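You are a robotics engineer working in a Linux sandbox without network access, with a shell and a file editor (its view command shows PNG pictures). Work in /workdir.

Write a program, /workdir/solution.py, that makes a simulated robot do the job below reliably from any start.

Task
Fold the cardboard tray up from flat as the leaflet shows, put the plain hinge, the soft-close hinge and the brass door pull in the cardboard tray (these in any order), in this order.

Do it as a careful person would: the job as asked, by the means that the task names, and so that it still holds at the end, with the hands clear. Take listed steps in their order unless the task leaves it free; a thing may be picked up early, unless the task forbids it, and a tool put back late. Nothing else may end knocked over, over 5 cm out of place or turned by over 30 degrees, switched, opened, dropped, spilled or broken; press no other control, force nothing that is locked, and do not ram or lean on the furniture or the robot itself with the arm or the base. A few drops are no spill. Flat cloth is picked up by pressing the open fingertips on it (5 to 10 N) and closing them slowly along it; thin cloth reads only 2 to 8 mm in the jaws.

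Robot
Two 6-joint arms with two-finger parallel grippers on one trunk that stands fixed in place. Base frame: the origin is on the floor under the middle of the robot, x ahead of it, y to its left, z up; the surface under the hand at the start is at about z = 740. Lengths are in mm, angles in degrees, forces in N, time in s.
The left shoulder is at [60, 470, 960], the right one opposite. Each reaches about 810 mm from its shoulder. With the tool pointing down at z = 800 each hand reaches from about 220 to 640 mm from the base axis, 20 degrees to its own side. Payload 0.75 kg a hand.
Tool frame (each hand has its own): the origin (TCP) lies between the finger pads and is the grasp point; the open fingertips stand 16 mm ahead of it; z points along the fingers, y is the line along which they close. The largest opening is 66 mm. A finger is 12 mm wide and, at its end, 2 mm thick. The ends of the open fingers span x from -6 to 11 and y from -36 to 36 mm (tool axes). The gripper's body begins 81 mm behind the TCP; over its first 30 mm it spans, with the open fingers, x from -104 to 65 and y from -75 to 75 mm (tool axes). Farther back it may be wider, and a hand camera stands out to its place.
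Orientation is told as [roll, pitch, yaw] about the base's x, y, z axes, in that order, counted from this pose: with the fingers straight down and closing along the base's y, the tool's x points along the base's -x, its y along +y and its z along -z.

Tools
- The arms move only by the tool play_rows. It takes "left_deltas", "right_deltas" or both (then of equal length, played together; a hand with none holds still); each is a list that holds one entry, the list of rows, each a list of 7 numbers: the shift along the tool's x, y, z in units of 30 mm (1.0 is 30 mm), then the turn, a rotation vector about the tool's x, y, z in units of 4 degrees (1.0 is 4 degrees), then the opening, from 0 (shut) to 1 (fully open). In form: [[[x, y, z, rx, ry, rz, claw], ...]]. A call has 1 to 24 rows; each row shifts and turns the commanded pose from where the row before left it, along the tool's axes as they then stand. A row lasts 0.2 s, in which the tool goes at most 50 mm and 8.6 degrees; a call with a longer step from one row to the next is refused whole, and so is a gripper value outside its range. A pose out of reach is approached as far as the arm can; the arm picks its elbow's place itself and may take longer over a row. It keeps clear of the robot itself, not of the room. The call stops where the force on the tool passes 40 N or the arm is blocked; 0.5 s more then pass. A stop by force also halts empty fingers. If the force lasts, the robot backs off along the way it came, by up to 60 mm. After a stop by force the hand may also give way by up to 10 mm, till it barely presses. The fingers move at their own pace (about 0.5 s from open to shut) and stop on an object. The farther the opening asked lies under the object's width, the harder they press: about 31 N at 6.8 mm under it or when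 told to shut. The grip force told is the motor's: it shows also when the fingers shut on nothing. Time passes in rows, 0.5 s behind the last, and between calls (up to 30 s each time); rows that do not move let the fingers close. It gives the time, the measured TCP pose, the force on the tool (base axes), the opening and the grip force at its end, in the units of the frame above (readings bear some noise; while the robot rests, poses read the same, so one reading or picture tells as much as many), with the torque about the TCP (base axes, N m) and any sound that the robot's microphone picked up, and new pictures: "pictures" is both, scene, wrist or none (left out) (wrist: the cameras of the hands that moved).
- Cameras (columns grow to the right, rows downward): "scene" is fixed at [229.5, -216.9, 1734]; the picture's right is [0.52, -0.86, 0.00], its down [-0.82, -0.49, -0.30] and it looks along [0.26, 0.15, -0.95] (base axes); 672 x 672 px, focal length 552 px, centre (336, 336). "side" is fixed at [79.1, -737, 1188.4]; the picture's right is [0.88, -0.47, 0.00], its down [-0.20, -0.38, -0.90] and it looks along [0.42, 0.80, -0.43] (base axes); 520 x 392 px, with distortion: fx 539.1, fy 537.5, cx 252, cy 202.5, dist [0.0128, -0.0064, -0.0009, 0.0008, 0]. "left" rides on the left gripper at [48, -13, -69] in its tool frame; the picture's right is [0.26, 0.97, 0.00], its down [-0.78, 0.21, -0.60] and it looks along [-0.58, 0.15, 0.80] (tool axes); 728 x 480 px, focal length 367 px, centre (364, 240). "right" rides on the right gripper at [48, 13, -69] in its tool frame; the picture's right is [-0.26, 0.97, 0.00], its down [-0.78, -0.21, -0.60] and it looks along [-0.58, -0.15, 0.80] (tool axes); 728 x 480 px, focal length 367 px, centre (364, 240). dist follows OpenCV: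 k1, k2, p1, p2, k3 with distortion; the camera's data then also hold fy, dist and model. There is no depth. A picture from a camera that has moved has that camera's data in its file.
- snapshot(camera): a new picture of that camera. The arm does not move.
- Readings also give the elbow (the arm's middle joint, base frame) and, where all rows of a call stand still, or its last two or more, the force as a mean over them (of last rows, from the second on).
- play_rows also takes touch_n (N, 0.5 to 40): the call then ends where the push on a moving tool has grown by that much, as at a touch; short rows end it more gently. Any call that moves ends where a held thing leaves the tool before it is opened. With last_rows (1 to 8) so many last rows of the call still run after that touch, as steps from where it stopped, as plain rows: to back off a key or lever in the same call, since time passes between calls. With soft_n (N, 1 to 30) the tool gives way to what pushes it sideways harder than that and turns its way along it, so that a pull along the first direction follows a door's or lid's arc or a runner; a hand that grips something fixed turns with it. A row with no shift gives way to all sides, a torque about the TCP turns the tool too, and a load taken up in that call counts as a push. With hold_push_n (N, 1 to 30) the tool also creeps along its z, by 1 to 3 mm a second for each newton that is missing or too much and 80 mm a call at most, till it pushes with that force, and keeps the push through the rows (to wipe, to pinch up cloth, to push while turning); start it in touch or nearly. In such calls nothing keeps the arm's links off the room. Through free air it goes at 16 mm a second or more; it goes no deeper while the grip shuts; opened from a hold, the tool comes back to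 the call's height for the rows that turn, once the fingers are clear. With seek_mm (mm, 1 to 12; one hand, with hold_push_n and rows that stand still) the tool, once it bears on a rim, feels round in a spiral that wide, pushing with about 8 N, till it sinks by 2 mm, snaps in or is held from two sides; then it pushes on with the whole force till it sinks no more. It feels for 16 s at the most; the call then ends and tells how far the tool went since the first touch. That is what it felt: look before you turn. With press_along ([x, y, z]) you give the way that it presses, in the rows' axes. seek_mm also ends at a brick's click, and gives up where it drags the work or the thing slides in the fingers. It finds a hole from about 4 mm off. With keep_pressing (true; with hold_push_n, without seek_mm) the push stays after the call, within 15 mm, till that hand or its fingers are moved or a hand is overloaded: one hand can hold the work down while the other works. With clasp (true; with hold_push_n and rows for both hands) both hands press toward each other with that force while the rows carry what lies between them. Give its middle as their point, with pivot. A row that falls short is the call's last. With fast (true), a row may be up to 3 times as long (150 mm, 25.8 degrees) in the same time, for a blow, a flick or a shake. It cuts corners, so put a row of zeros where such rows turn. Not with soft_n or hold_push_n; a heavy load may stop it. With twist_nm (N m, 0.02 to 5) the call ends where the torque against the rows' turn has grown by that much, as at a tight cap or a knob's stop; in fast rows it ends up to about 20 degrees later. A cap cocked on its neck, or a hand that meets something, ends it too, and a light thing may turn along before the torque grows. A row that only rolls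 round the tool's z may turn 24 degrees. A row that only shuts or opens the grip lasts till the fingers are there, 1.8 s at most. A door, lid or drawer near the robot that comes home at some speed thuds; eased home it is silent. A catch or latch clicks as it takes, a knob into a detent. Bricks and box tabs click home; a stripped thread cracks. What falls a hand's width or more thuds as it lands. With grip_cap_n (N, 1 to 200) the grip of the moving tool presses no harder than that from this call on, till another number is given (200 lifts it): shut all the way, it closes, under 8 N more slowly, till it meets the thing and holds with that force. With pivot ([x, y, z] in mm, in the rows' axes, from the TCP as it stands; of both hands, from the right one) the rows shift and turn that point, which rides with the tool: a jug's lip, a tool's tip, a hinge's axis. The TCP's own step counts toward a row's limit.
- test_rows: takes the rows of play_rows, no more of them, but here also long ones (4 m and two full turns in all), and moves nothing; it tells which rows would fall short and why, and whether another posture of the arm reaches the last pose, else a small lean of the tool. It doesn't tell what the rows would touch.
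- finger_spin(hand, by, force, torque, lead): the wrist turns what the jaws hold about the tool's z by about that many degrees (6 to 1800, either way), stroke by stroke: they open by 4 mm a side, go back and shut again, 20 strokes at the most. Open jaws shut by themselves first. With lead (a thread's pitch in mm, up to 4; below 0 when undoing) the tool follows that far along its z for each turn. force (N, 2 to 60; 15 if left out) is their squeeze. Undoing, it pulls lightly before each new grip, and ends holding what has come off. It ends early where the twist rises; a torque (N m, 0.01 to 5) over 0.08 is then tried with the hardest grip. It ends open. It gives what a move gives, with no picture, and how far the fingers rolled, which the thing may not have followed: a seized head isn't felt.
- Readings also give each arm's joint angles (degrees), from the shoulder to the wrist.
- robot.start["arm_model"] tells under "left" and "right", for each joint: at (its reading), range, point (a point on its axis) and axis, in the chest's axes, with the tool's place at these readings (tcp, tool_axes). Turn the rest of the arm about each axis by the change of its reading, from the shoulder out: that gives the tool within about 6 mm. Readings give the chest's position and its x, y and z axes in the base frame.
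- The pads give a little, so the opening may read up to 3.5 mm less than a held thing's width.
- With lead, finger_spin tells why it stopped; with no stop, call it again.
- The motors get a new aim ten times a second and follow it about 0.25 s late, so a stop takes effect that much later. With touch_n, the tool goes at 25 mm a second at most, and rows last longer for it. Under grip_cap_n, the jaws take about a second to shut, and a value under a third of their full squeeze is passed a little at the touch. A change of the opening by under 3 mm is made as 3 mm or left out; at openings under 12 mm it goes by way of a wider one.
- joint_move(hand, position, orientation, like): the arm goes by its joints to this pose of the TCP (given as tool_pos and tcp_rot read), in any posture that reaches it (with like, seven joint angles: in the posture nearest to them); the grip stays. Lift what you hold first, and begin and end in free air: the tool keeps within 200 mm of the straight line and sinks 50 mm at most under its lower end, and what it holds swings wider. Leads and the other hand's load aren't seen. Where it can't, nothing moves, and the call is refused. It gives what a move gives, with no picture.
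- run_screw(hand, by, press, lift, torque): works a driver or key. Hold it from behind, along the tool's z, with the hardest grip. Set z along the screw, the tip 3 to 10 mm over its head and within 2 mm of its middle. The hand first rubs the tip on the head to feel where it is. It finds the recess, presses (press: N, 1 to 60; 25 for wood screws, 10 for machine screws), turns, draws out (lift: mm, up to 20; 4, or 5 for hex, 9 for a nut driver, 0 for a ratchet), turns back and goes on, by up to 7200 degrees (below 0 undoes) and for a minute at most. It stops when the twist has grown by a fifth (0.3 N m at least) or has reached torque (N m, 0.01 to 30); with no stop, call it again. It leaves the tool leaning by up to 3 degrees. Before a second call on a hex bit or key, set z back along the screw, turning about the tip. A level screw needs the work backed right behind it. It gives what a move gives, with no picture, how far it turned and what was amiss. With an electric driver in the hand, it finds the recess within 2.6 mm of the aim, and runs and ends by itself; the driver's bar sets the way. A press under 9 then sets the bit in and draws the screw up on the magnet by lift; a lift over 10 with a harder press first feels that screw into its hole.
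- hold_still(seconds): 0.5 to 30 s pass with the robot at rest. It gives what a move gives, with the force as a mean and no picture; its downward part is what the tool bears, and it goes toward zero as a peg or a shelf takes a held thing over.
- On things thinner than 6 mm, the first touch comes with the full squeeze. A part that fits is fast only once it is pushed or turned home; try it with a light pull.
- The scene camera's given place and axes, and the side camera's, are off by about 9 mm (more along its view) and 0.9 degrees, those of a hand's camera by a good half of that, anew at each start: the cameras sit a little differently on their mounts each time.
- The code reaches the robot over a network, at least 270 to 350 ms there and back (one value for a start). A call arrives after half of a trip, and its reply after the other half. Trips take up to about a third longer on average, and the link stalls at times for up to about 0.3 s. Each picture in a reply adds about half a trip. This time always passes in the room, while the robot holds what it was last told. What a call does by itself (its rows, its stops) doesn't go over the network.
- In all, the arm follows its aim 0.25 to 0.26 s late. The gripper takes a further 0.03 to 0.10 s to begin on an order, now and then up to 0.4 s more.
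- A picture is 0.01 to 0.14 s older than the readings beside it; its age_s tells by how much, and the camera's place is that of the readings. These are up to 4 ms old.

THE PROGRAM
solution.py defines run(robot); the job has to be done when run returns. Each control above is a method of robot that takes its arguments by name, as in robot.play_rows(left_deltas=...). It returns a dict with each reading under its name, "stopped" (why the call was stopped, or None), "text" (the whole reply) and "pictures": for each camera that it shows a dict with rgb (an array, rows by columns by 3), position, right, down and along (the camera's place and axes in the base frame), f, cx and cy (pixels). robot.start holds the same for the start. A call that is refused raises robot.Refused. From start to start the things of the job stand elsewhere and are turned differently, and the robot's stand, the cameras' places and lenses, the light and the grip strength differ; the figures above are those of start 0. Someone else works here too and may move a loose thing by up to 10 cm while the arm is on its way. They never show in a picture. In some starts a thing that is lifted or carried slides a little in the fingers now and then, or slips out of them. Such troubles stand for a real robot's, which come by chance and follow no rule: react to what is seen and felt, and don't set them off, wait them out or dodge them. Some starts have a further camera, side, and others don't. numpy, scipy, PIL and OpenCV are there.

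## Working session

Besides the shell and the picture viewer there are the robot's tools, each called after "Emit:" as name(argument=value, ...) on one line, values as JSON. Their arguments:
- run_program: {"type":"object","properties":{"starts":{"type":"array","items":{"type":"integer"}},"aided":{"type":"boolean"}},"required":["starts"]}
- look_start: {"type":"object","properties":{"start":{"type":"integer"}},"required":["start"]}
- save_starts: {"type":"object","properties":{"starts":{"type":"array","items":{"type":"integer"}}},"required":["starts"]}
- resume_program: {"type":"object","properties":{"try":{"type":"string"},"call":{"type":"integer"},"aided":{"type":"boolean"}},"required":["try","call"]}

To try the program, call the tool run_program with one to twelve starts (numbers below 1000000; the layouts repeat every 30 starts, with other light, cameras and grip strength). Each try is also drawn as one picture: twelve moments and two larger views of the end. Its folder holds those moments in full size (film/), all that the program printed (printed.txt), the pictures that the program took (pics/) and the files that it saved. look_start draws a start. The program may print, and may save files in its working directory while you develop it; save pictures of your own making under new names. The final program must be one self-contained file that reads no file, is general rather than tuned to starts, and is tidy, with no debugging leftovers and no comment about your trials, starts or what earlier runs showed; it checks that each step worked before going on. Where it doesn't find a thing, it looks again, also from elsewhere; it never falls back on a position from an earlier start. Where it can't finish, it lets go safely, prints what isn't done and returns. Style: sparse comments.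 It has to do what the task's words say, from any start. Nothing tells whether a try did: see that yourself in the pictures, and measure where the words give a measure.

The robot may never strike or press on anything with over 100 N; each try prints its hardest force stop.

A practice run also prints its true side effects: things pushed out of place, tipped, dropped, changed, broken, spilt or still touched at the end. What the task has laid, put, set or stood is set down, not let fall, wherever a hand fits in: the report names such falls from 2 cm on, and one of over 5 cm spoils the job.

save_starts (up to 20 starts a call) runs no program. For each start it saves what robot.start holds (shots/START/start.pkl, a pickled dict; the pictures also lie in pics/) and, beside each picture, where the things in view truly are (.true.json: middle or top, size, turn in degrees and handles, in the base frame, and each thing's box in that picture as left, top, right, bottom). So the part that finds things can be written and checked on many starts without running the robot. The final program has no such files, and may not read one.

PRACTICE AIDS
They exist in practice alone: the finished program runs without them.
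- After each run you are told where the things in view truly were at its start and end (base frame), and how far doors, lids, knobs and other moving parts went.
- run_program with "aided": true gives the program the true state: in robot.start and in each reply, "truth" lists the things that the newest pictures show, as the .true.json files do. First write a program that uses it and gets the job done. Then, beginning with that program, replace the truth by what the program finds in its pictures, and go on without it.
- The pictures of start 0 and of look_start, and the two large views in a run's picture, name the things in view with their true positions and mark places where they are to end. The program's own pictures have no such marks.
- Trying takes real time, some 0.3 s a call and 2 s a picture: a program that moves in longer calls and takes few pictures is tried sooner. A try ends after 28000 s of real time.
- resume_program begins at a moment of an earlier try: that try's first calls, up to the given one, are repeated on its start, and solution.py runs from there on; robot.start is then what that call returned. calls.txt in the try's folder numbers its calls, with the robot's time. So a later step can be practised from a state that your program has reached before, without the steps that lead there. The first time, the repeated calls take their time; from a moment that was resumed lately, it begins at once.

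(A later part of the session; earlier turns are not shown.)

```bash
cd /workdir; cat src/f_pack.py; cd dev; cat build.py shim.py off.py x8.py o20.py o21.py o27.py
```

```text
# ---------------------------------------------------------------- handling the hinges and the pull

WANTED = ["pull", "hinge", "hinge"]
SLOTS = {"hinge": (-50, 50), "pull": (0,)}
GRIP_HEIGHT = {"hinge": 7, "pull": 10, "tipped pull": 3}
HAND_BODY = np.vstack([block(-104, -55, 25, -125, -81), block(-60, 40, 75, -111, -81), block(30, 68, 35, -100, -60)])

# Leans of the hand along a thing and across it, the mildest first.
LEANS = sorted(itertools.product(range(-48, 49, 3), repeat=2), key=lambda lean: np.hypot(lean[0], 1.4 * lean[1]))


def clears_trunk(p, axes):
    body = p + (HAND_BODY - TIP) @ axes.T
    return ((body[:, 0] > 205) | (body[:, 2] > 855)).all()


def missing(things):
    return list((collections.Counter(WANTED) - collections.Counter(t.kind for t in things)).elements())


class Packer(Folder):
    """Finds the loose things, keeps them out of the folding's way and lays them in the tray."""

    def __init__(self, robot):
        super().__init__(robot)
        self.things, self.phantoms, self.laid = [], [], []
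        self.taken = None

    def gaps(self, p):
        """How far a point lies outside the tray's long walls and outside its ends."""
        return np.abs(self.tray.local(p)[..., :2]) - [HALF_X, HALF_Y]

    def inside(self, thing):
        return not self.open_ends() and (self.gaps(thing.corners) < [5, 0]).all()

    def packed(self, thing):
        """Whether it lies in the tray where it was set down, rather than where it fell."""
        spot = self.tray.local(thing.origin)
        return self.inside(thing) and any(kind == thing.kind and norm(spot - p) < 25 for kind, p in self.laid)

    def lacking(self):
        return missing(filter(self.packed, self.things))

    def add_things(self, view, centre, reach):
        found = [f for kind in set(missing(self.things)) for f in find_things(view, kind, centre, reach, 8)]
        for score, thing in sorted(found, key=lambda f: -f[0]):
            new = all(thing.distance(other) > 15 for other in self.things + self.phantoms)
            if score > 0.5 and new and thing.kind in missing(self.things):
                self.things.append(thing)

    def take_stock(self):
        """Finds the tray and the things; what the scene camera doesn't show, the hands' cameras look for."""
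        self.things = []
        self.add_things(self.survey(), np.array([520, 0, TABLE]), (290, 540))
        for x, y in ((380, -60), (340, -360), (340, 360), (520, -320), (520, 320), (380, 60)):
            if missing(self.things):
                arm = self.arms[np.sign(y)]
                arm.swing(np.array([x - 60, y, TABLE + 230]), tool_axes(-UP, LEFT, -AHEAD), gap=OPEN)
                self.move()
                self.add_things(self.hand_view(arm), np.array([x + 40, y, TABLE]), (160, 200))
                self.stow(arm)

    def in_the_way(self, thing):
        """Whether it lies where the blank will slide, or where the hands fold it."""
        motion = self.way_home()
        for k in np.linspace(0, 1, 6):
            x, y, _ = self.tray.moved(motion * k, self.tray.origin).local(thing.corners).T
            if ((np.abs(x) < 145) & (np.abs(y) < 235)).any():
                return True
        lane = -x * np.sign(y)
        return ((np.abs(x) < 175) & (np.abs(y) < 190) | (-50 < lane) & (lane < 200) & (np.abs(y) < 305)).any()

    def parking_place(self, thing):
        def room(place):
            return min([80] + [place.distance(t) for t in self.things if t is not thing])

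        def cost(place):
            far = max(0, place.origin[0] - 540)
            return norm(place.origin - thing.origin) + abs(place.yaw - thing.yaw) / 2 + 5 * far - 10 * room(place)

        outward = LEFT * self.hand_for(thing).end
        places = [Thing(thing.shape, on_table((x, 0)) + outward * y, thing.yaw - wrap(thing.yaw - yaw, 180))
                  for x in range(380, 581, 20) for y in range(350, 451, 20) for yaw in (thing.yaw, 0, 90)]
        for place in sorted(places, key=cost):
            if room(place) > 55 and not self.in_the_way(Thing(place.shape, place.origin - outward * 15, place.yaw)):
                return place
        raise Setback(f"there is no room for the {thing.kind}")

    def slot(self, thing):
        """The tray's y at which a thing has room."""
        def room(y):
            place = Thing(thing.shape, self.tray.at(0, y), self.tray.yaw)
            return min([2] + [place.distance(t) - place.half_width - t.half_width for t in others])

        others = [t for t in self.things if t is not thing and self.inside(t)]
        return max((*SLOTS[thing.kind], *range(-52, 53, 4)), key=room)

    def grasp(self, arm, thing):
        """Where and how the fingertips take a thing: as upright as the reach allows."""
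        p, across = thing.origin + UP * GRIP_HEIGHT[thing.shape], np.cross(UP, thing.axis)
        for along, aside in LEANS:
            axes = tool_axes(thing.axis * tan(along) + across * tan(aside) - UP, across, (arm.shoulder - p) * [1, 1, 0])
            if clears_trunk(p, axes) and all(arm.reaches(p + UP * h, axes, margin=3) for h in (0, 45)):
                return p + UP * 8 * abs(axes[2, 1]), axes
        raise Setback(f"the {thing.kind} is out of reach")

    def clear_tray_from(self, thing):
        """Slides the finished tray away from a thing that lies too near its outside for a finger to fit."""
        spot, gaps = self.tray.local(thing.origin), self.gaps(thing.origin)
        if not self.open_ends() and 0 < gaps.max() < 55:
            away = -self.tray.axes[:, gaps.argmax()] * np.sign(spot[gaps.argmax()])
            self.tug(-1 if spot[1] > 0 else 1, np.r_[away * (70 - gaps.max()), ZERO])
            self.survey()

    def approach(self, arm, thing):
        """Brings the hand over a thing and finds it in the hand's camera; returns it as seen there."""
        self.clear_tray_from(thing)
        self.lift(arm, 130)
        for attempt in range(3):
            p, axes = self.grasp(arm, Thing(thing.shape, self.within_reach(arm, thing.origin, 645), thing.yaw))
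            over = p + UP * 65 + unit((arm.shoulder - p) * [1, 1, 0]) * 10 + axes[:, 0] * 18
            if attempt == 0:
                arm.swing(over + UP * 45, axes, gap=OPEN)
            arm.to(over, axes)
            self.move()
            view = self.hand_view(arm)
            heights = range(0, 51, 10) if self.gaps(thing.origin).max() < 30 else [0]
            score, seen = max((refind(view, Thing(thing.shape, on_table(thing.origin, h), thing.yaw), 26)
                               for h in heights), key=lambda f: f[0] - 0.002 * f[1].origin[2])
            if score < 0.45:
                score, seen = find_things(view, thing.kind, on_table(thing.origin), (120, 120), 3)[0]
            others = [t for t in self.things if t is not thing]
            if score < 0.4 or any(seen.distance(t) < 15 for t in others):
                self.phantoms.append(thing)
                raise Setback(f"there is no {thing.kind} at {thing.origin[:2].round()}")
            self.things, before, thing = others + [seen], thing, seen
            if norm(seen.origin - before.origin) < 15 and abs(wrap(seen.yaw - before.yaw, 180)) < 15:
                return seen
        raise Setback(f"the {thing.kind} does not lie still")

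    def carry(self, arm, **options):
        self.move(carrying=True, **options)
        if arm.width < 5:
            raise Setback("the fingers hold nothing")

    def take(self, arm, thing):
        """Grips a thing; returns the tool's axes at which it hangs level."""
        p, axes = self.grasp(arm, thing)
        arm.to(p - axes[:, 2] * 32, axes, gap=50 if thing.shape == "tipped pull" or not self.inside(thing) else 34)
        self.arrive(arm)
        arm.to(p, step=10)
        self.move(learn=False)
        if arm.point()[2] > p[2] + 9:
            raise Setback(f"the fingers came down on the {thing.kind}")
        arm.by(ZERO, gap=0, rows=4)
        self.taken = arm, p, axes
        self.carry(arm, learn=False)
        across = np.cross(UP, thing.axis)
        return tool_axes(axes[:, 2] - across * (axes[:, 2] @ across), across, axes[:, 0])

    def bring(self, arm, p, axes, over_walls=88):
        """Carries what the hand holds to over p, no higher than the things and the tray's walls require."""
        def height(p):
            return np.interp(self.gaps(p).max(), [80, 150], [over_walls if self.tray.angles["wall", 1] else 50, 50])

        start, axes0 = arm.planned()
        for k in np.linspace(0, 1, 7):
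            point = start + (p - start) * k
            arm.to(on_table(point, height(point)), axes0 @ turn(turn_of(axes0.T @ axes) * k), step=25 if k else 12)
        self.carry(arm)

    def set_down(self, arm, p, axes):
        arm.to(p + UP * 58, axes, step=15)
        self.arrive(arm, carrying=True)
        arm.to(p + UP * 18, step=15)
        arm.to(p - UP, step=6)
        self.carry(arm, learn=False)
        if arm.point()[2] > p[2] + 18:
            raise Setback("the thing in the hand does not come down")
        self.taken = None
        arm.by(ZERO, gap=min(arm.width + (13 if self.gaps(p).max() < 30 else 40), OPEN), rows=4)
        arm.to(p - axes[:, 2] * 30, step=10)
        self.lift(arm, 100)
        self.move()

    def leant_to_reach(self, arm, p, axes):
        sideways = np.cross(unit((p - arm.shoulder) * [1, 1, 0]), UP)
        for lean in range(0, 25, 2):
            if all(arm.reaches(p + UP * h, turn(sideways * lean) @ axes) for h in (0, 80)):
                return turn(sideways * lean) @ axes
        raise Setback(f"the {arm.name} hand cannot reach {p.round()}")

    def park(self, arm, thing):
        place = self.parking_place(thing)
        p = place.origin + UP * GRIP_HEIGHT[thing.shape]
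        axes = self.leant_to_reach(arm, p, turn(UP * (place.yaw - thing.yaw)) @ self.take(arm, thing))
        self.bring(arm, p, axes)
        self.set_down(arm, p, axes)

    def lay_in(self, arm, thing):
        y, level = self.slot(thing), self.take(arm, thing)

        def pose(y):
            p = self.tray.at(0, y, CARD + GRIP_HEIGHT[thing.shape])
            return p, self.leant_to_reach(arm, p, turn(UP * (self.tray.yaw + 180 - heading(level[:, 0]))) @ level)

        self.bring(arm, *pose(arm.end * 270))
        view = self.scene_view()
        view.hide_hand(*arm.fk(arm.q + arm.offsets), arm.width, slack=10)
        self.locate(view)
        self.bring(arm, *pose(y))
        self.set_down(arm, *pose(y))
        self.laid.append((thing.kind, y * LEFT))

    def hand_for(self, thing):
        return self.arms[1 if thing.origin[1] > 0 else -1]

    def make_room(self):
        """Moves things aside and slides the tray to its working place."""
        for _ in range(12):
            self.take_stock()
            hindrances = [t for t in self.things if self.in_the_way(t) and not self.inside(t)]
            if (self.in_place(10) and not hindrances) if self.open_ends() else self.in_place(30):
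                return
            if hindrances:
                arm = self.hand_for(hindrances[0])
                self.park(arm, self.approach(arm, hindrances[0]))
            elif self.open_ends():
                self.drag()
            else:
                self.tug(1 if self.tray.origin[1] > 0 else -1, self.way_home())
        raise Setback("the tray does not slide into place")

    def pack(self):
        """Lays one thing in the tray; one that lies awkwardly is first moved to a better place."""
        loose = [t for t in self.things if not self.packed(t)]
        if not loose:
            self.phantoms = []
            raise Setback(f"no camera shows the {self.lacking()[0]}")
        thing = min(loose, key=lambda t: (self.gaps(t.origin).max() > 0, WANTED.index(t.kind)))
        if self.inside(thing) and self.retries > 8:
            self.laid.append((thing.kind, self.tray.local(thing.origin)))
            return
        arm = self.hand_for(thing)
        thing = self.approach(arm, thing)
        handy = self.grasp(arm, thing)[1][2, 2] < -cos(12) and self.gaps(thing.origin).max() > 30
        (self.lay_in if handy and self.in_place(32) else self.park)(arm, thing)
"""build.py [final | test-file]: joins src/*.py into solution.py (and dev/sol.py for offline use)."""
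import glob,sys
body=''.join(open(f).read() for f in sorted(glob.glob('/workdir/src/*.py')))
open('/workdir/dev/sol.py','w').write(body)
if len(sys.argv)>1:
    if sys.argv[1]!='final': body+='\n\n'+open('/workdir/dev/shim.py').read()+open('/workdir/dev/watch.py').read()+(open(sys.argv[1]).read() if sys.argv[1]!='shim' else '')
    open('/workdir/solution.py','w').write(body)
# ======== development shim
import pickle,glob,traceback,sys
np.set_printoptions(precision=1,suppress=True,linewidth=220)
class Spy:
    def __init__(s,robot):
        s.robot=robot; s.start=robot.start; s.n=0; s.T={}; s.log=[]; s.job=None; s.Refused=robot.Refused; s.see(robot.start); s.tag=''
    def see(s,r): s.T.update({t['name']:t for t in r.get('truth',[])})
    def __getattr__(s,name):
        def call(**k):
            if s.n>650: raise RuntimeError('call cap')
            r=getattr(s.robot,name)(**k); s.n+=1; s.see(r)
            for l in r['text'].split('\n'):
                if any(w in l for w in ('reach','heard','short','clear')): print('  >',l[:160])
            if r['stopped']: print('  STOP',s.n,r['stopped'][:100])
            if name=='snapshot' and s.job:
                import cv2
                p=dict(r['pictures'][k['camera']]); p['png']=cv2.imencode('.png',p.pop('rgb'))[1]
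                j=s.job
                s.log.append(dict(n=s.n,cam=k['camera'],tag=s.tag,pic=p,rep={a:b for a,b in r.items() if a not in('pictures','text')},T=dict(s.T),
                    cal={e:(a.offsets,a.mount,a.neutral) for e,a in j.arms.items()},q={e:a.q for e,a in j.arms.items()},w={e:a.width for e,a in j.arms.items()},fix=j.scene_fix,tray=(j.tray.origin,j.tray.axes,j.tray.angles)))
            return r
        return call
    def angles(s):
        out={}
        for n,t in s.T.items():
            w=n.split()[2:]
            if 'now' in t and n.startswith('cardboard'):
                f=1 if s.T['cardboard tray']['yaw']<0 else -1
                g={'front':-f,'back':f,'left':f,'right':-f}
                k=('wall',g[w[0]]) if len(w)==2 else ('ear',g[w[1]],g[w[0]]) if w[2]=='ear' else ({'outer':'outer','wall':'top','inner':'inner'}[w[1]],g[w[0]])
                out[k]=t['now']
        return out
    def tray(s):
        t=s.T['cardboard tray']; return Tray(np.array([*t['centre'][:2],TABLE]),turn(UP*(t['yaw']%180-90)),{**dict.fromkeys(list(PANELS)[1:],0.0),**s.angles()})
    def save(s): pickle.dump(s.log,open('log.pkl','wb'))
    def mark(s,name,what=''):
        j=s.job; d={k:v for k,v in j.__dict__.items() if k not in('robot',) and not callable(v)}
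        pickle.dump((pack(d),s.n),open(name+'.pkl','wb')); print(f'== {name} {what}')
    def resume(s,run,name):
        d,s.n=pickle.load(open(glob.glob(f'/workdir/runs/{run}*')[0]+f'/{name}.pkl','rb')); s.job.__dict__.update(unpack(d))
def pack(v):
    if type(v).__name__ in ('Arm','Tray','Thing'): return ('@',type(v).__name__,pack(v.__dict__))
    if type(v).__name__=='Counter': return v
    if isinstance(v,tuple) and v and type(v[0]).__name__=='Arm': return None
    if isinstance(v,dict): return {k:pack(x) for k,x in v.items()}
    if isinstance(v,list): return [pack(x) for x in v]
    return v
def unpack(v):
    if isinstance(v,tuple) and len(v)==3 and isinstance(v[0],str) and v[0]=='@':
        o=object.__new__(globals()[v[1]]); o.__dict__.update(unpack(v[2])); return o
    if type(v).__name__=='Counter': return v
    if isinstance(v,dict): return {k:unpack(x) for k,x in v.items()}
    if isinstance(v,list): return [unpack(x) for x in v]
    return v
def short(k): return k[0][0]+''.join('-+'[v>0] for v in k[1:])
import builtins
LOG=[]
def print(*a,**k): LOG.append(' '.join(map(str,a)))
def run(robot):
    spy=Spy(robot)
    try: test(spy)
    except Exception: LOG.append(traceback.format_exc()[-900:])
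    spy.save(); open('log.txt','w').write('\n'.join(LOG)+'\n')
    keep=[l for l in LOG if not l.startswith(('look','locate','  ','=='))or('STOP' in l and 'left the tool' not in l)]
    keep=[l for i,l in enumerate(keep) if l not in keep[max(0,i-2):i]]
    builtins.print('\n'.join(l[:900 if '\n' in l else 110] for l in keep)[-1200:])
"""Replays logged pictures offline."""
import pickle,cv2,glob,numpy as np,sol as S
np.set_printoptions(precision=1,suppress=True,linewidth=200)
def load(run): return pickle.load(open(glob.glob(f'/workdir/runs/{run}*')[0]+'/log.pkl','rb'))
def pic(l): p=dict(l['pic']); p['rgb']=cv2.imdecode(p['png'],1); return p
def job(l,cls=None,widths=(66,66)):
    j=object.__new__(cls or S.Folder); j.arms={}
    for e,w in zip((1,-1),widths):
        a=j.arms[e]=object.__new__(S.Arm); a.end=e; a.name='left' if e>0 else 'right'; a.shoulder=np.array([60,470*e,960.])
        a.offsets,a.mount,a.neutral=l['cal'][e]; a.q=a.goal=l['q'][e]; a.width=a.gap=l.get('w',{}).get(e,w)
    j.tray=S.Tray(*l['tray']); j.scene_fix=l['fix']; j.picture=lambda c:pic(l); j.ready=j.move=j.stow=lambda *a,**k:None
    return j
def overlay(view,tray=None,polys=()):
    im=np.clip(view.rgb,0,255).astype('u1')[...,::-1].copy(); im[view.hidden>0]//=2
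    for p in (tray.place(S.OUTLINES,view.eye) if tray else polys): cv2.polylines(im,[np.round(view.project(p)*8).astype('i4')],True,(0,255,0),1,cv2.LINE_AA,3)
    return im
def sheet(ims,cols=2,k=1,out='/workdir/dev/a.png'):
    ims=[cv2.resize(i,None,fx=k,fy=k,interpolation=cv2.INTER_AREA if k<1 else cv2.INTER_CUBIC) for i in ims]; h,w=np.max([i.shape[:2] for i in ims],0)
    ims=[np.pad(i,((0,h-i.shape[0]),(0,w-i.shape[1]),(0,0))) for i in ims]
    while len(ims)%cols: ims.append(ims[0]*0)
    cv2.imwrite(out,np.vstack([np.hstack(ims[i:i+cols]) for i in range(0,len(ims),cols)]))
def state(spy,j,end,what):
    a=j.arms[end]; j.picture(a.name); A=spy.angles(); t=spy.tray(); L=lambda p:t.local(p)*[1,end,1]
    f=finger_toward(a.planned()[1],-j.tray.y*end,a.width)
    print('  *',what,spy.n,[A[c,end] for c in('outer','top','inner')],'in',L(a.point(f)),'w',a.width,a.grip,'hold',L(j.arms[-end].point()),'z',spy.T['cardboard tray']['centre'][2],'c',j.clicks)
def traced(spy,j,name):
    f=getattr(j,name)
    def g(end):
        mv=j.move
        def move(**k): mv(**k); state(spy,j,end,name)
        j.move=move
        try: f(end)
        finally: j.move=mv
    setattr(j,name,g)
def test(spy):
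    j=spy.job=Job(spy); spy.resume('068_start146','m183'); watch(spy,j); traced(spy,j,'tuck'); traced(spy,j,'latch'); traced(spy,j,'squeeze')
    j.attempt(j.close_end,1); j.attempt(j.close_end,-1)
import sys; from off import *
L=load(sys.argv[1]); ns=list(map(int,sys.argv[2:])); ims=[]
for l in L:
    if l['n'] in ns:
        j=job(l); 
        v=j.scene_view() if l['cam']=='scene' else j.hand_view(j.arms[1 if l['cam']=='left' else -1])
        im=overlay(v,j.tray); cv2.putText(im,str(l['n']),(5,20),0,0.7,(0,255,255),2); ims.append(im)
sheet(ims,2,0.9)
import sys; from off import *
def angles(T):
    out={}; f=1 if T['cardboard tray']['yaw']<0 else -1; g={'front':-f,'back':f,'left':f,'right':-f}
    for n,t in T.items():
        w=n.split()[2:]
        if 'now' in t and n.startswith('cardboard'):
            k=('wall',g[w[0]]) if len(w)==2 else ('ear',g[w[1]],g[w[0]]) if w[2]=='ear' else ({'outer':'outer','wall':'top','inner':'inner'}[w[1]],g[w[0]])
            out[k]=t['now']
    return out
def true_tray(T):
    t=T['cardboard tray']; return S.Tray(np.array([*t['centre'][:2],740.]),S.turn(S.UP*(t['yaw']%180-90)),{**dict.fromkeys(list(S.PANELS)[1:],0.0),**angles(T)})
if __name__=='__main__':
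  for r in sys.argv[1:]:
    print('--',r); k=0
    for l in load(r):
        if l['cam']!='scene' and l['tag']=='' and l['n']>150 and any(l['tray'][2]['inner',e]==131 for e in (1,-1)):
            e=-1 if l['cam']=='left' else 1; j=job(l); A=angles(l['T']); t=true_tray(l['T']); a=j.arms[e]; h=j.arms[-e]
            v=j.hand_view(h); ridge=j.tray.at(-53,e*103,56)
            seen,share,_=S.fit_tray(v,j.tray,ridge,S.SPREAD,[('wall',-1)]); found=j.tray.local(seen.at(*j.tray.local(ridge)))-j.tray.local(ridge)
            shift=j.tray.local(t.at(-53,e*103,56))-j.tray.local(ridge)
            f=S.finger_toward(a.planned()[1],-j.tray.y*e,a.width); L=lambda p:t.local(p)*[1,e,1]
            print(l['n'],e,[A.get((c,e)) for c in('outer','top','inner')],f's{share:.2f} found',found*[1,e,1],'true',shift*[1,e,1],'in',L(a.point(f)),'out',L(a.point(f*[1,-1,1])),a.width)
            k+=1
            if k>11: break
from off import *
ims=[]
for k in range(30):
    st=pickle.load(open(f'/workdir/shots/{k}/start.pkl','rb')); p=st['pictures']['scene']
    v=S.View(p,S.neutral_warmth(p),np.array(p['position']),np.column_stack([p['right'],p['down'],p['along']]))
    xs=np.arange(400,149,-2.); ys=np.arange(500,-501,-3.); g=np.stack(np.broadcast_arrays(xs[:,None],ys[None],740.),-1)
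    im=S.sample(v.rgb,v.project(g))[...,::-1].clip(0,255).astype('u1').copy(); c=S.sample(v.card,v.project(g))
    im[c>0.5]=im[c>0.5]*[0.3,1,0.3]; cv2.putText(im,str(k),(5,20),0,0.6,(0,255,255),2); ims.append(im)
sheet(ims,4,1)
```

```bash
cd /workdir/dev; cat watch.py; ls ../runs | tail -15; python3 o20.py 068_start136 194 201 216; grep -n "" ../runs/068_start136/log.txt | sed -n 1,90p | cut -c1-200
```

```text
_fit=fit_tray; LAST={}
def fit_tray(*a,**k):
    r=_fit(*a,**k); LAST['share']=r[1]; return r
_refind=refind
def refind(*a,**k):
    r=_refind(*a,**k); LAST[id(r[1])]=r[0]; return r
NAMES={'plain hinge':'hinge','soft-close hinge':'hinge','brass door pull':'pull'}
def versus(spy,t):
    c=[(norm(t.origin[:2]-spy.T[n]['centre'][:2]),n) for n,k in NAMES.items() if k==t.kind and n in spy.T]
    s=f'{t.shape[0]}({t.origin[0]:.0f},{t.origin[1]:.0f},{t.yaw:.0f})'+(f'H{t.origin[2]-740:.0f}' if t.origin[2]>741 else '')
    if not c: return s
    T=spy.T[min(c)[1]]; e=t.origin[:2]-T['centre'][:2]
    return s+f"e({e[0]:.0f},{e[1]:.0f},{wrap(t.yaw-T['yaw'],180):.0f})z{T['centre'][2]-740:.0f}"+(f"t{T['tilt']}" if T['tilt']>3 else '')
def watch(spy,j):
    ins=j.inspect
    def inspect(end,*u):
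        spy.tag=(end,u)
        try: ins(end,*u)
        finally:
            spy.tag=''; cr=[k for k in j.tray.angles if k[0]=='wall' or k[-1]==end]
            if 'cardboard tray' in spy.T:
                t=spy.tray(); e=j.tray.local(t.at(0,end*150))-[0,end*150,0]
                print(f'look{end:+d} {spy.n} s{LAST["share"]:.2f}',e,f'{j.tray.yaw-t.yaw:.1f}',' '.join(f'{short(k)}{j.tray.angles[k]:.0f}/{t.angles[k]:.0f}' for k in cr if max(abs(t.angles[k]),abs(j.tray.angles[k]))>2))
            else: print(f'look{end:+d} {spy.n} s{LAST["share"]:.2f}',j.tray.origin,f'{j.tray.yaw:.1f}',' '.join(f'{short(k)}{j.tray.angles[k]:.0f}' for k in cr if abs(j.tray.angles[k])>2))
    j.inspect=inspect
    lc=j.locate
    def locate(v):
        try: lc(v)
        finally:
            s=f'locate {spy.n} s{LAST["share"]:.2f} {j.tray.origin[:2]} {j.tray.yaw:.1f}'
            if 'cardboard tray' in spy.T: t=spy.tray(); s+=f' e{(j.tray.origin-t.origin)[:2]}'
            print(s)
    j.locate=locate
    ts=j.take_stock
    def take_stock():
        spy.tag='stock'; ts(); spy.tag=''; print('  stock',spy.n,*[versus(spy,t) for t in j.things])
    j.take_stock=take_stock
    ap=j.approach
    def approach(arm,thing):
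        spy.tag=('thing',thing.kind,thing.origin,thing.yaw); t=ap(arm,thing); spy.tag=''; print('  seen',spy.n,f'{LAST[id(t)]:.2f}',versus(spy,t)); return t
    j.approach=approach
    tk=j.take
    def take(arm,thing):
        try: return tk(arm,thing)
        finally: print('  take',spy.n,arm.point()-thing.origin,'w',arm.width,arm.grip,f'lean {np.degrees(np.arccos(min(1,-arm.planned()[1][2,2]))):.0f}')
    j.take=take
    sd=j.set_down
    def set_down(arm,p,axes):
        k=min(j.things,key=lambda t:norm(t.origin-j.taken[1])) if j.taken else None
        c=[(norm(arm.point()-np.array(spy.T[n]['centre'])),n) for n in NAMES if n in spy.T]
        T=spy.T[min(c)[1]]
        if min(c)[0]<60: print('  held',spy.n,min(c)[1][:5],(np.array(T['centre'])-arm.point())@arm.planned()[1],'tilt',T['tilt'],'w',arm.width)
        return sd(arm,p,axes)
    j.set_down=set_down
    at=j.attempt
    def attempt(step,*a,**k):
        r=at(step,*a,**k)
        if step.__name__ not in ('take_stock','let_go') and not (step.__name__=='make_room' and not j.open_ends()): spy.mark(f'm{spy.n}',f'{step.__name__}{a} {r}')
        return r
    j.attempt=attempt
def trace(spy,j,end,cams=None):
    mv=j.move
    def move(**k):
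        mv(**k)
        for c in cams or (j.arms[end].name,): j.picture(c)
        A=spy.angles(); a,o=j.arms[end],j.arms[-end]; L=lambda p:j.tray.local(p)*[1,end,1]
        f=finger_toward(a.planned()[1],-j.tray.y*end,a.width); t=spy.tray()
        print('   ',spy.n,[round(A[c,end]) for c in('outer','top','inner')],'in',L(a.point(f)),'out',L(a.point(f*[1,-1,1])),'w',a.width,a.grip,'hold',L(o.point()),'tray',L(t.at(0,end*105)))
    j.move=move
def test(spy):
    j=spy.job=Job(spy); watch(spy,j)
    try: j.work(); print('DONE',spy.n)
    except GiveUp as e: print('GIVEUP',e); j.let_go()
064_start20
065_start20
066_start20
067_start20
068_start120
068_start121
068_start128
068_start131
068_start136
068_start141
068_start144
068_start146
069_start146
070_start146
071_start146
1:locate 2 s1.00 [480.4  34.2] -20.9 e[-18.6 -15.8]
2:locate 39 s1.00 [480.4  34.2] -20.8 e[-18.6 -15.8]
3:== m39 calibrate() True
4:locate 41 s1.00 [501.2  50.5] -20.2 e[2.2 0.5]
5:  stock 41 p(408,280,-170)e(2,0,-1)z14 h(460,-346,-136)e(3,0,1)z10 h(638,-266,-138)e(4,1,0)z14
6:  seen 43 0.88 p(412,282,-170)e(6,2,-1)z14
7:  take 47 [-2.6  0.6 10.9] w 11.2 32.2 lean 0
8:  held 48 brass [ 4.8 -0.2 -3.6] tilt 0 w 11.2
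9:locate 53 s1.00 [501.2  50.6] -20.2 e[2.2 0.6]
10:  stock 53 p(418,348,-170)e(3,0,0)z14 h(460,-346,-136)e(3,0,1)z10 h(638,-266,-138)e(4,1,0)z14
11:  seen 55 0.77 h(462,-344,-136)e(5,2,1)z10
12:  take 58 [-0.2  1.7  7.1] w 16.0 33.6 lean 0
13:  held 59 plain [ 7.   3.2 -4.2] tilt 1 w 16.0
14:locate 64 s1.00 [501.1  50.5] -20.2 e[2.1 0.5]
15:  stock 64 p(416,348,-170)e(1,0,0)z14 h(456,-392,-136)e(5,1,1)z10 h(638,-266,-138)e(4,1,0)z14
16:locate 72 s0.90 [402.7  -0.9] -8.5 e[2.7 0.1]
17:  stock 72 p(418,348,-170)e(3,0,0)z14 h(456,-392,-136)e(5,1,1)z10 h(638,-266,-138)e(4,1,0)z14
18:== m72 make_room() True
19:look+1 74 s0.97 [-0.7 -1.   0.7] 0.6 
20:look+1 77 s0.98 [-0.5 -1.1  1. ] 0.5 
21:look+1 85 s0.99 [-3.6 -0.3  0.7] -0.2 e-+11/0
22:look+1 93 s0.98 [-1.9  0.1  0.9] 0.1 w-28/0 w+0/27 e-+20/0
23:look+1 97 s0.99 [-2.1  0.1  0.7] 0.1 w-21/0 w+0/20 e-+6/0
24:== m99 start_wall(-1, 1) True
25:look-1 101 s0.98 [-3.6 -0.2  0.4] 0.2 w-20/0 w+0/20 e+-0/7
26:look-1 104 s0.95 [-3.9 -0.2  0.5] 0.2 w-20/0 w+0/20 e+-0/7
27:look-1 112 s0.95 [-4.6 -1.   0.3] 0.4 w-20/0 w+0/20 e+-19/7
28:look-1 123 s0.97 [-3.  -0.8  1.1] -0.3 w-21/28 w+27/21 e+-21/7
29:look-1 127 s0.94 [-2.8 -2.9 -0. ] 0.0 w-21/20 w+21/21 e+-7/7
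30:== m129 start_wall(1, -1) True
31:look+1 131 s0.97 [-2.4 -0.8  0.9] 0.0 w-21/20 w+21/21 e-+6/8
32:look+1 134 s0.93 [-2.9  0.   1. ] 0.1 w-20/20 w+21/21 e-+6/8
33:look+1 139 s0.76 [-2.1 -0.5  0.8] 0.5 w-86/20 w+21/88 e-+7/8 e++0/-10
34:== m141 raise_wall(-1, 1) True
35:look-1 143 s0.86 [-4.2 -0.3  0.1] 0.4 w-86/21 w+21/88 e+-7/-4
36:look-1 146 s0.88 [-4.4 -0.2  0.1] 0.4 w-86/21 w+22/88 e+-6/-4
37:look-1 151 s0.89 [-4.6 -0.4  1. ] 0.5 w-86/85 w+83/88 e+--3/-4
38:== m153 raise_wall(1, -1) True
39:look+1 155 s0.81 [-0.  -0.9  0.7] 0.5 w-87/85 w+83/88 e-+9/-2 e++0/-10
40:look+1 158 s0.81 [-0.2 -1.3  0.7] 0.4 w-87/85 w+83/88 e-+9/-2 e++0/-10
41:look+1 168 s0.77 [-2.5 -0.6  0.4] -0.2 w-87/85 w+84/87 e-+93/-2 e++0/-10
42:look+1 177 s0.81 [-2.3 -0.3  0.8] 0.1 w-87/86 w+84/87 e-+93/-2 e++93/-10
43:== m179 fold_ears(1,) True
44:look-1 181 s0.90 [-4.  -0.7  0.2] 0.2 w-86/86 w+84/88 e--0/92 e+--3/94
45:look-1 184 s0.90 [-4.3 -0.7  0.4] 0.1 w-86/86 w+84/88 e--0/92 e+--3/94
46:look-1 194 s0.91 [-3.9 -0.8  0.8] -0.0 w-86/86 w+84/88 e---1/92 e+--3/94
47:fold_ears: the ear crease stands at only -1 degrees
48:== m195 fold_ears(-1,) False
49:locate 197 s0.92 [399.9  10.2] -11.0 e[2.9 0.2]
50:look+1 199 s0.81 [-2.  -0.9 -0.3] -0.2 w-87/85 w+84/88 e-+93/-2 e++93/93
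51:look-1 201 s0.84 [-2.9 -0.1  0.2] 0.2 w-87/85 w+84/88 e--6/92 e+--3/93
52:== m201 look_over() True
53:locate 203 s0.93 [399.9  10.3] -11.0 e[2.9 0.3]
54:  stock 203 p(416,348,-170)e(1,0,0)z14 h(456,-392,-136)e(5,1,1)z10 h(638,-266,-138)e(4,1,0)z14
55:locate 211 s0.99 [408.2   3.9] -6.3 e[ 3.2 -0.1]
56:  stock 211 p(416,348,-170)e(1,0,0)z14 h(456,-392,-136)e(5,1,1)z10 h(638,-266,-138)e(4,1,0)z14
57:== m211 make_room() True
58:look-1 213 s0.90 [-5.3 -0.  -0.1] 0.8 w-87/85 w+83/88 e--9/92 e+--3/93
59:look-1 216 s0.94 [-5.5 -0.   0.1] 0.7 w-86/85 w+83/88 e--10/92 e+--3/93
60:fold_ears: the fingers missed the card
61:== m221 fold_ears(-1,) False
62:locate 223 s0.99 [409.3  13.7] -6.3 e[ 3.3 -0.3]
63:look+1 225 s0.83 [-0.8 -0.1 -0.5] 0.6 w-78/85 w+84/88 e-+93/-2 e++93/93
64:look-1 227 s0.91 [-4.9  0.4 -0.1] 0.8 w-87/85 w+83/88 e--10/92 e+--3/93
65:== m227 look_over() True
66:locate 229 s0.98 [409.2  13.6] -6.4 e[ 3.2 -0.4]
67:  stock 229 p(416,348,-170)e(1,0,0)z14 h(456,-392,-136)e(5,1,1)z10 h(638,-266,-138)e(4,1,0)z14
68:locate 237 s0.98 [404.2  -2.7] -6.8 e[3.2 0.3]
69:  stock 237 p(418,348,-170)e(3,0,0)z14 h(456,-392,-136)e(5,1,1)z10 h(638,-266,-138)e(4,1,0)z14
70:== m237 make_room() True
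71:look-1 239 s0.94 [-3.7 -0.3  0. ] 0.4 w-88/85 w+83/88 e--10/92 e+--3/93 i-2/0
72:look-1 242 s0.97 [-4.1 -0.5 -0. ] 0.3 w-86/85 w+83/88 e--11/92 e+--3/93 i-2/0
73:fold_ears: the fingers missed the card
74:== m247 fold_ears(-1,) False
75:locate 249 s0.98 [405.    6.9] -6.6 e[ 3.  -0.1]
76:look+1 251 s0.81 [-0.9 -0.6 -0.2] 0.3 w-83/85 w+84/88 e-+93/-2 e++93/92 t+-2/1 i+2/0
77:look-1 253 s0.88 [-3.9  0.4  0.1] 0.6 w-87/85 w+83/88 e--11/92 e+--3/93 i-3/0
78:== m253 look_over() True
79:locate 255 s0.95 [404.9   6.9] -6.6 e[ 2.9 -0.1]
80:  stock 255 p(416,348,-170)e(1,0,0)z14 h(456,-392,-136)e(5,1,1)z10 h(638,-266,-138)e(4,1,0)z14
81:== m255 make_room() True
82:look-1 257 s0.94 [-4.5  0.4  0.2] 0.5 w-86/85 w+83/88 e--11/92 e+--3/93 i-4/0
83:look-1 260 s0.98 [-4.8  0.1  0.3] 0.5 w-86/85 w+83/88 e--11/92 e+--2/93 t--3/1 i-4/0
84:fold_ears: the fingers missed the card
85:== m265 fold_ears(-1,) False
86:locate 267 s0.97 [405.6  15.9] -6.5 e[ 2.6 -0.1]
87:look+1 269 s0.81 [-0.6 -0.5 -0.7] 0.4 w-82/85 w+84/88 e-+93/-2 e++93/92 t+-3/1 i+3/0
88:look-1 271 s0.94 [-3.9  0.5 -0.1] 0.6 w-87/85 w+83/88 e--11/91 e+--3/93 t--3/1 i-5/0
89:== m271 look_over() True
90:locate 273 s0.99 [405.7  15.7] -6.5 e[ 2.7 -0.3]
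```

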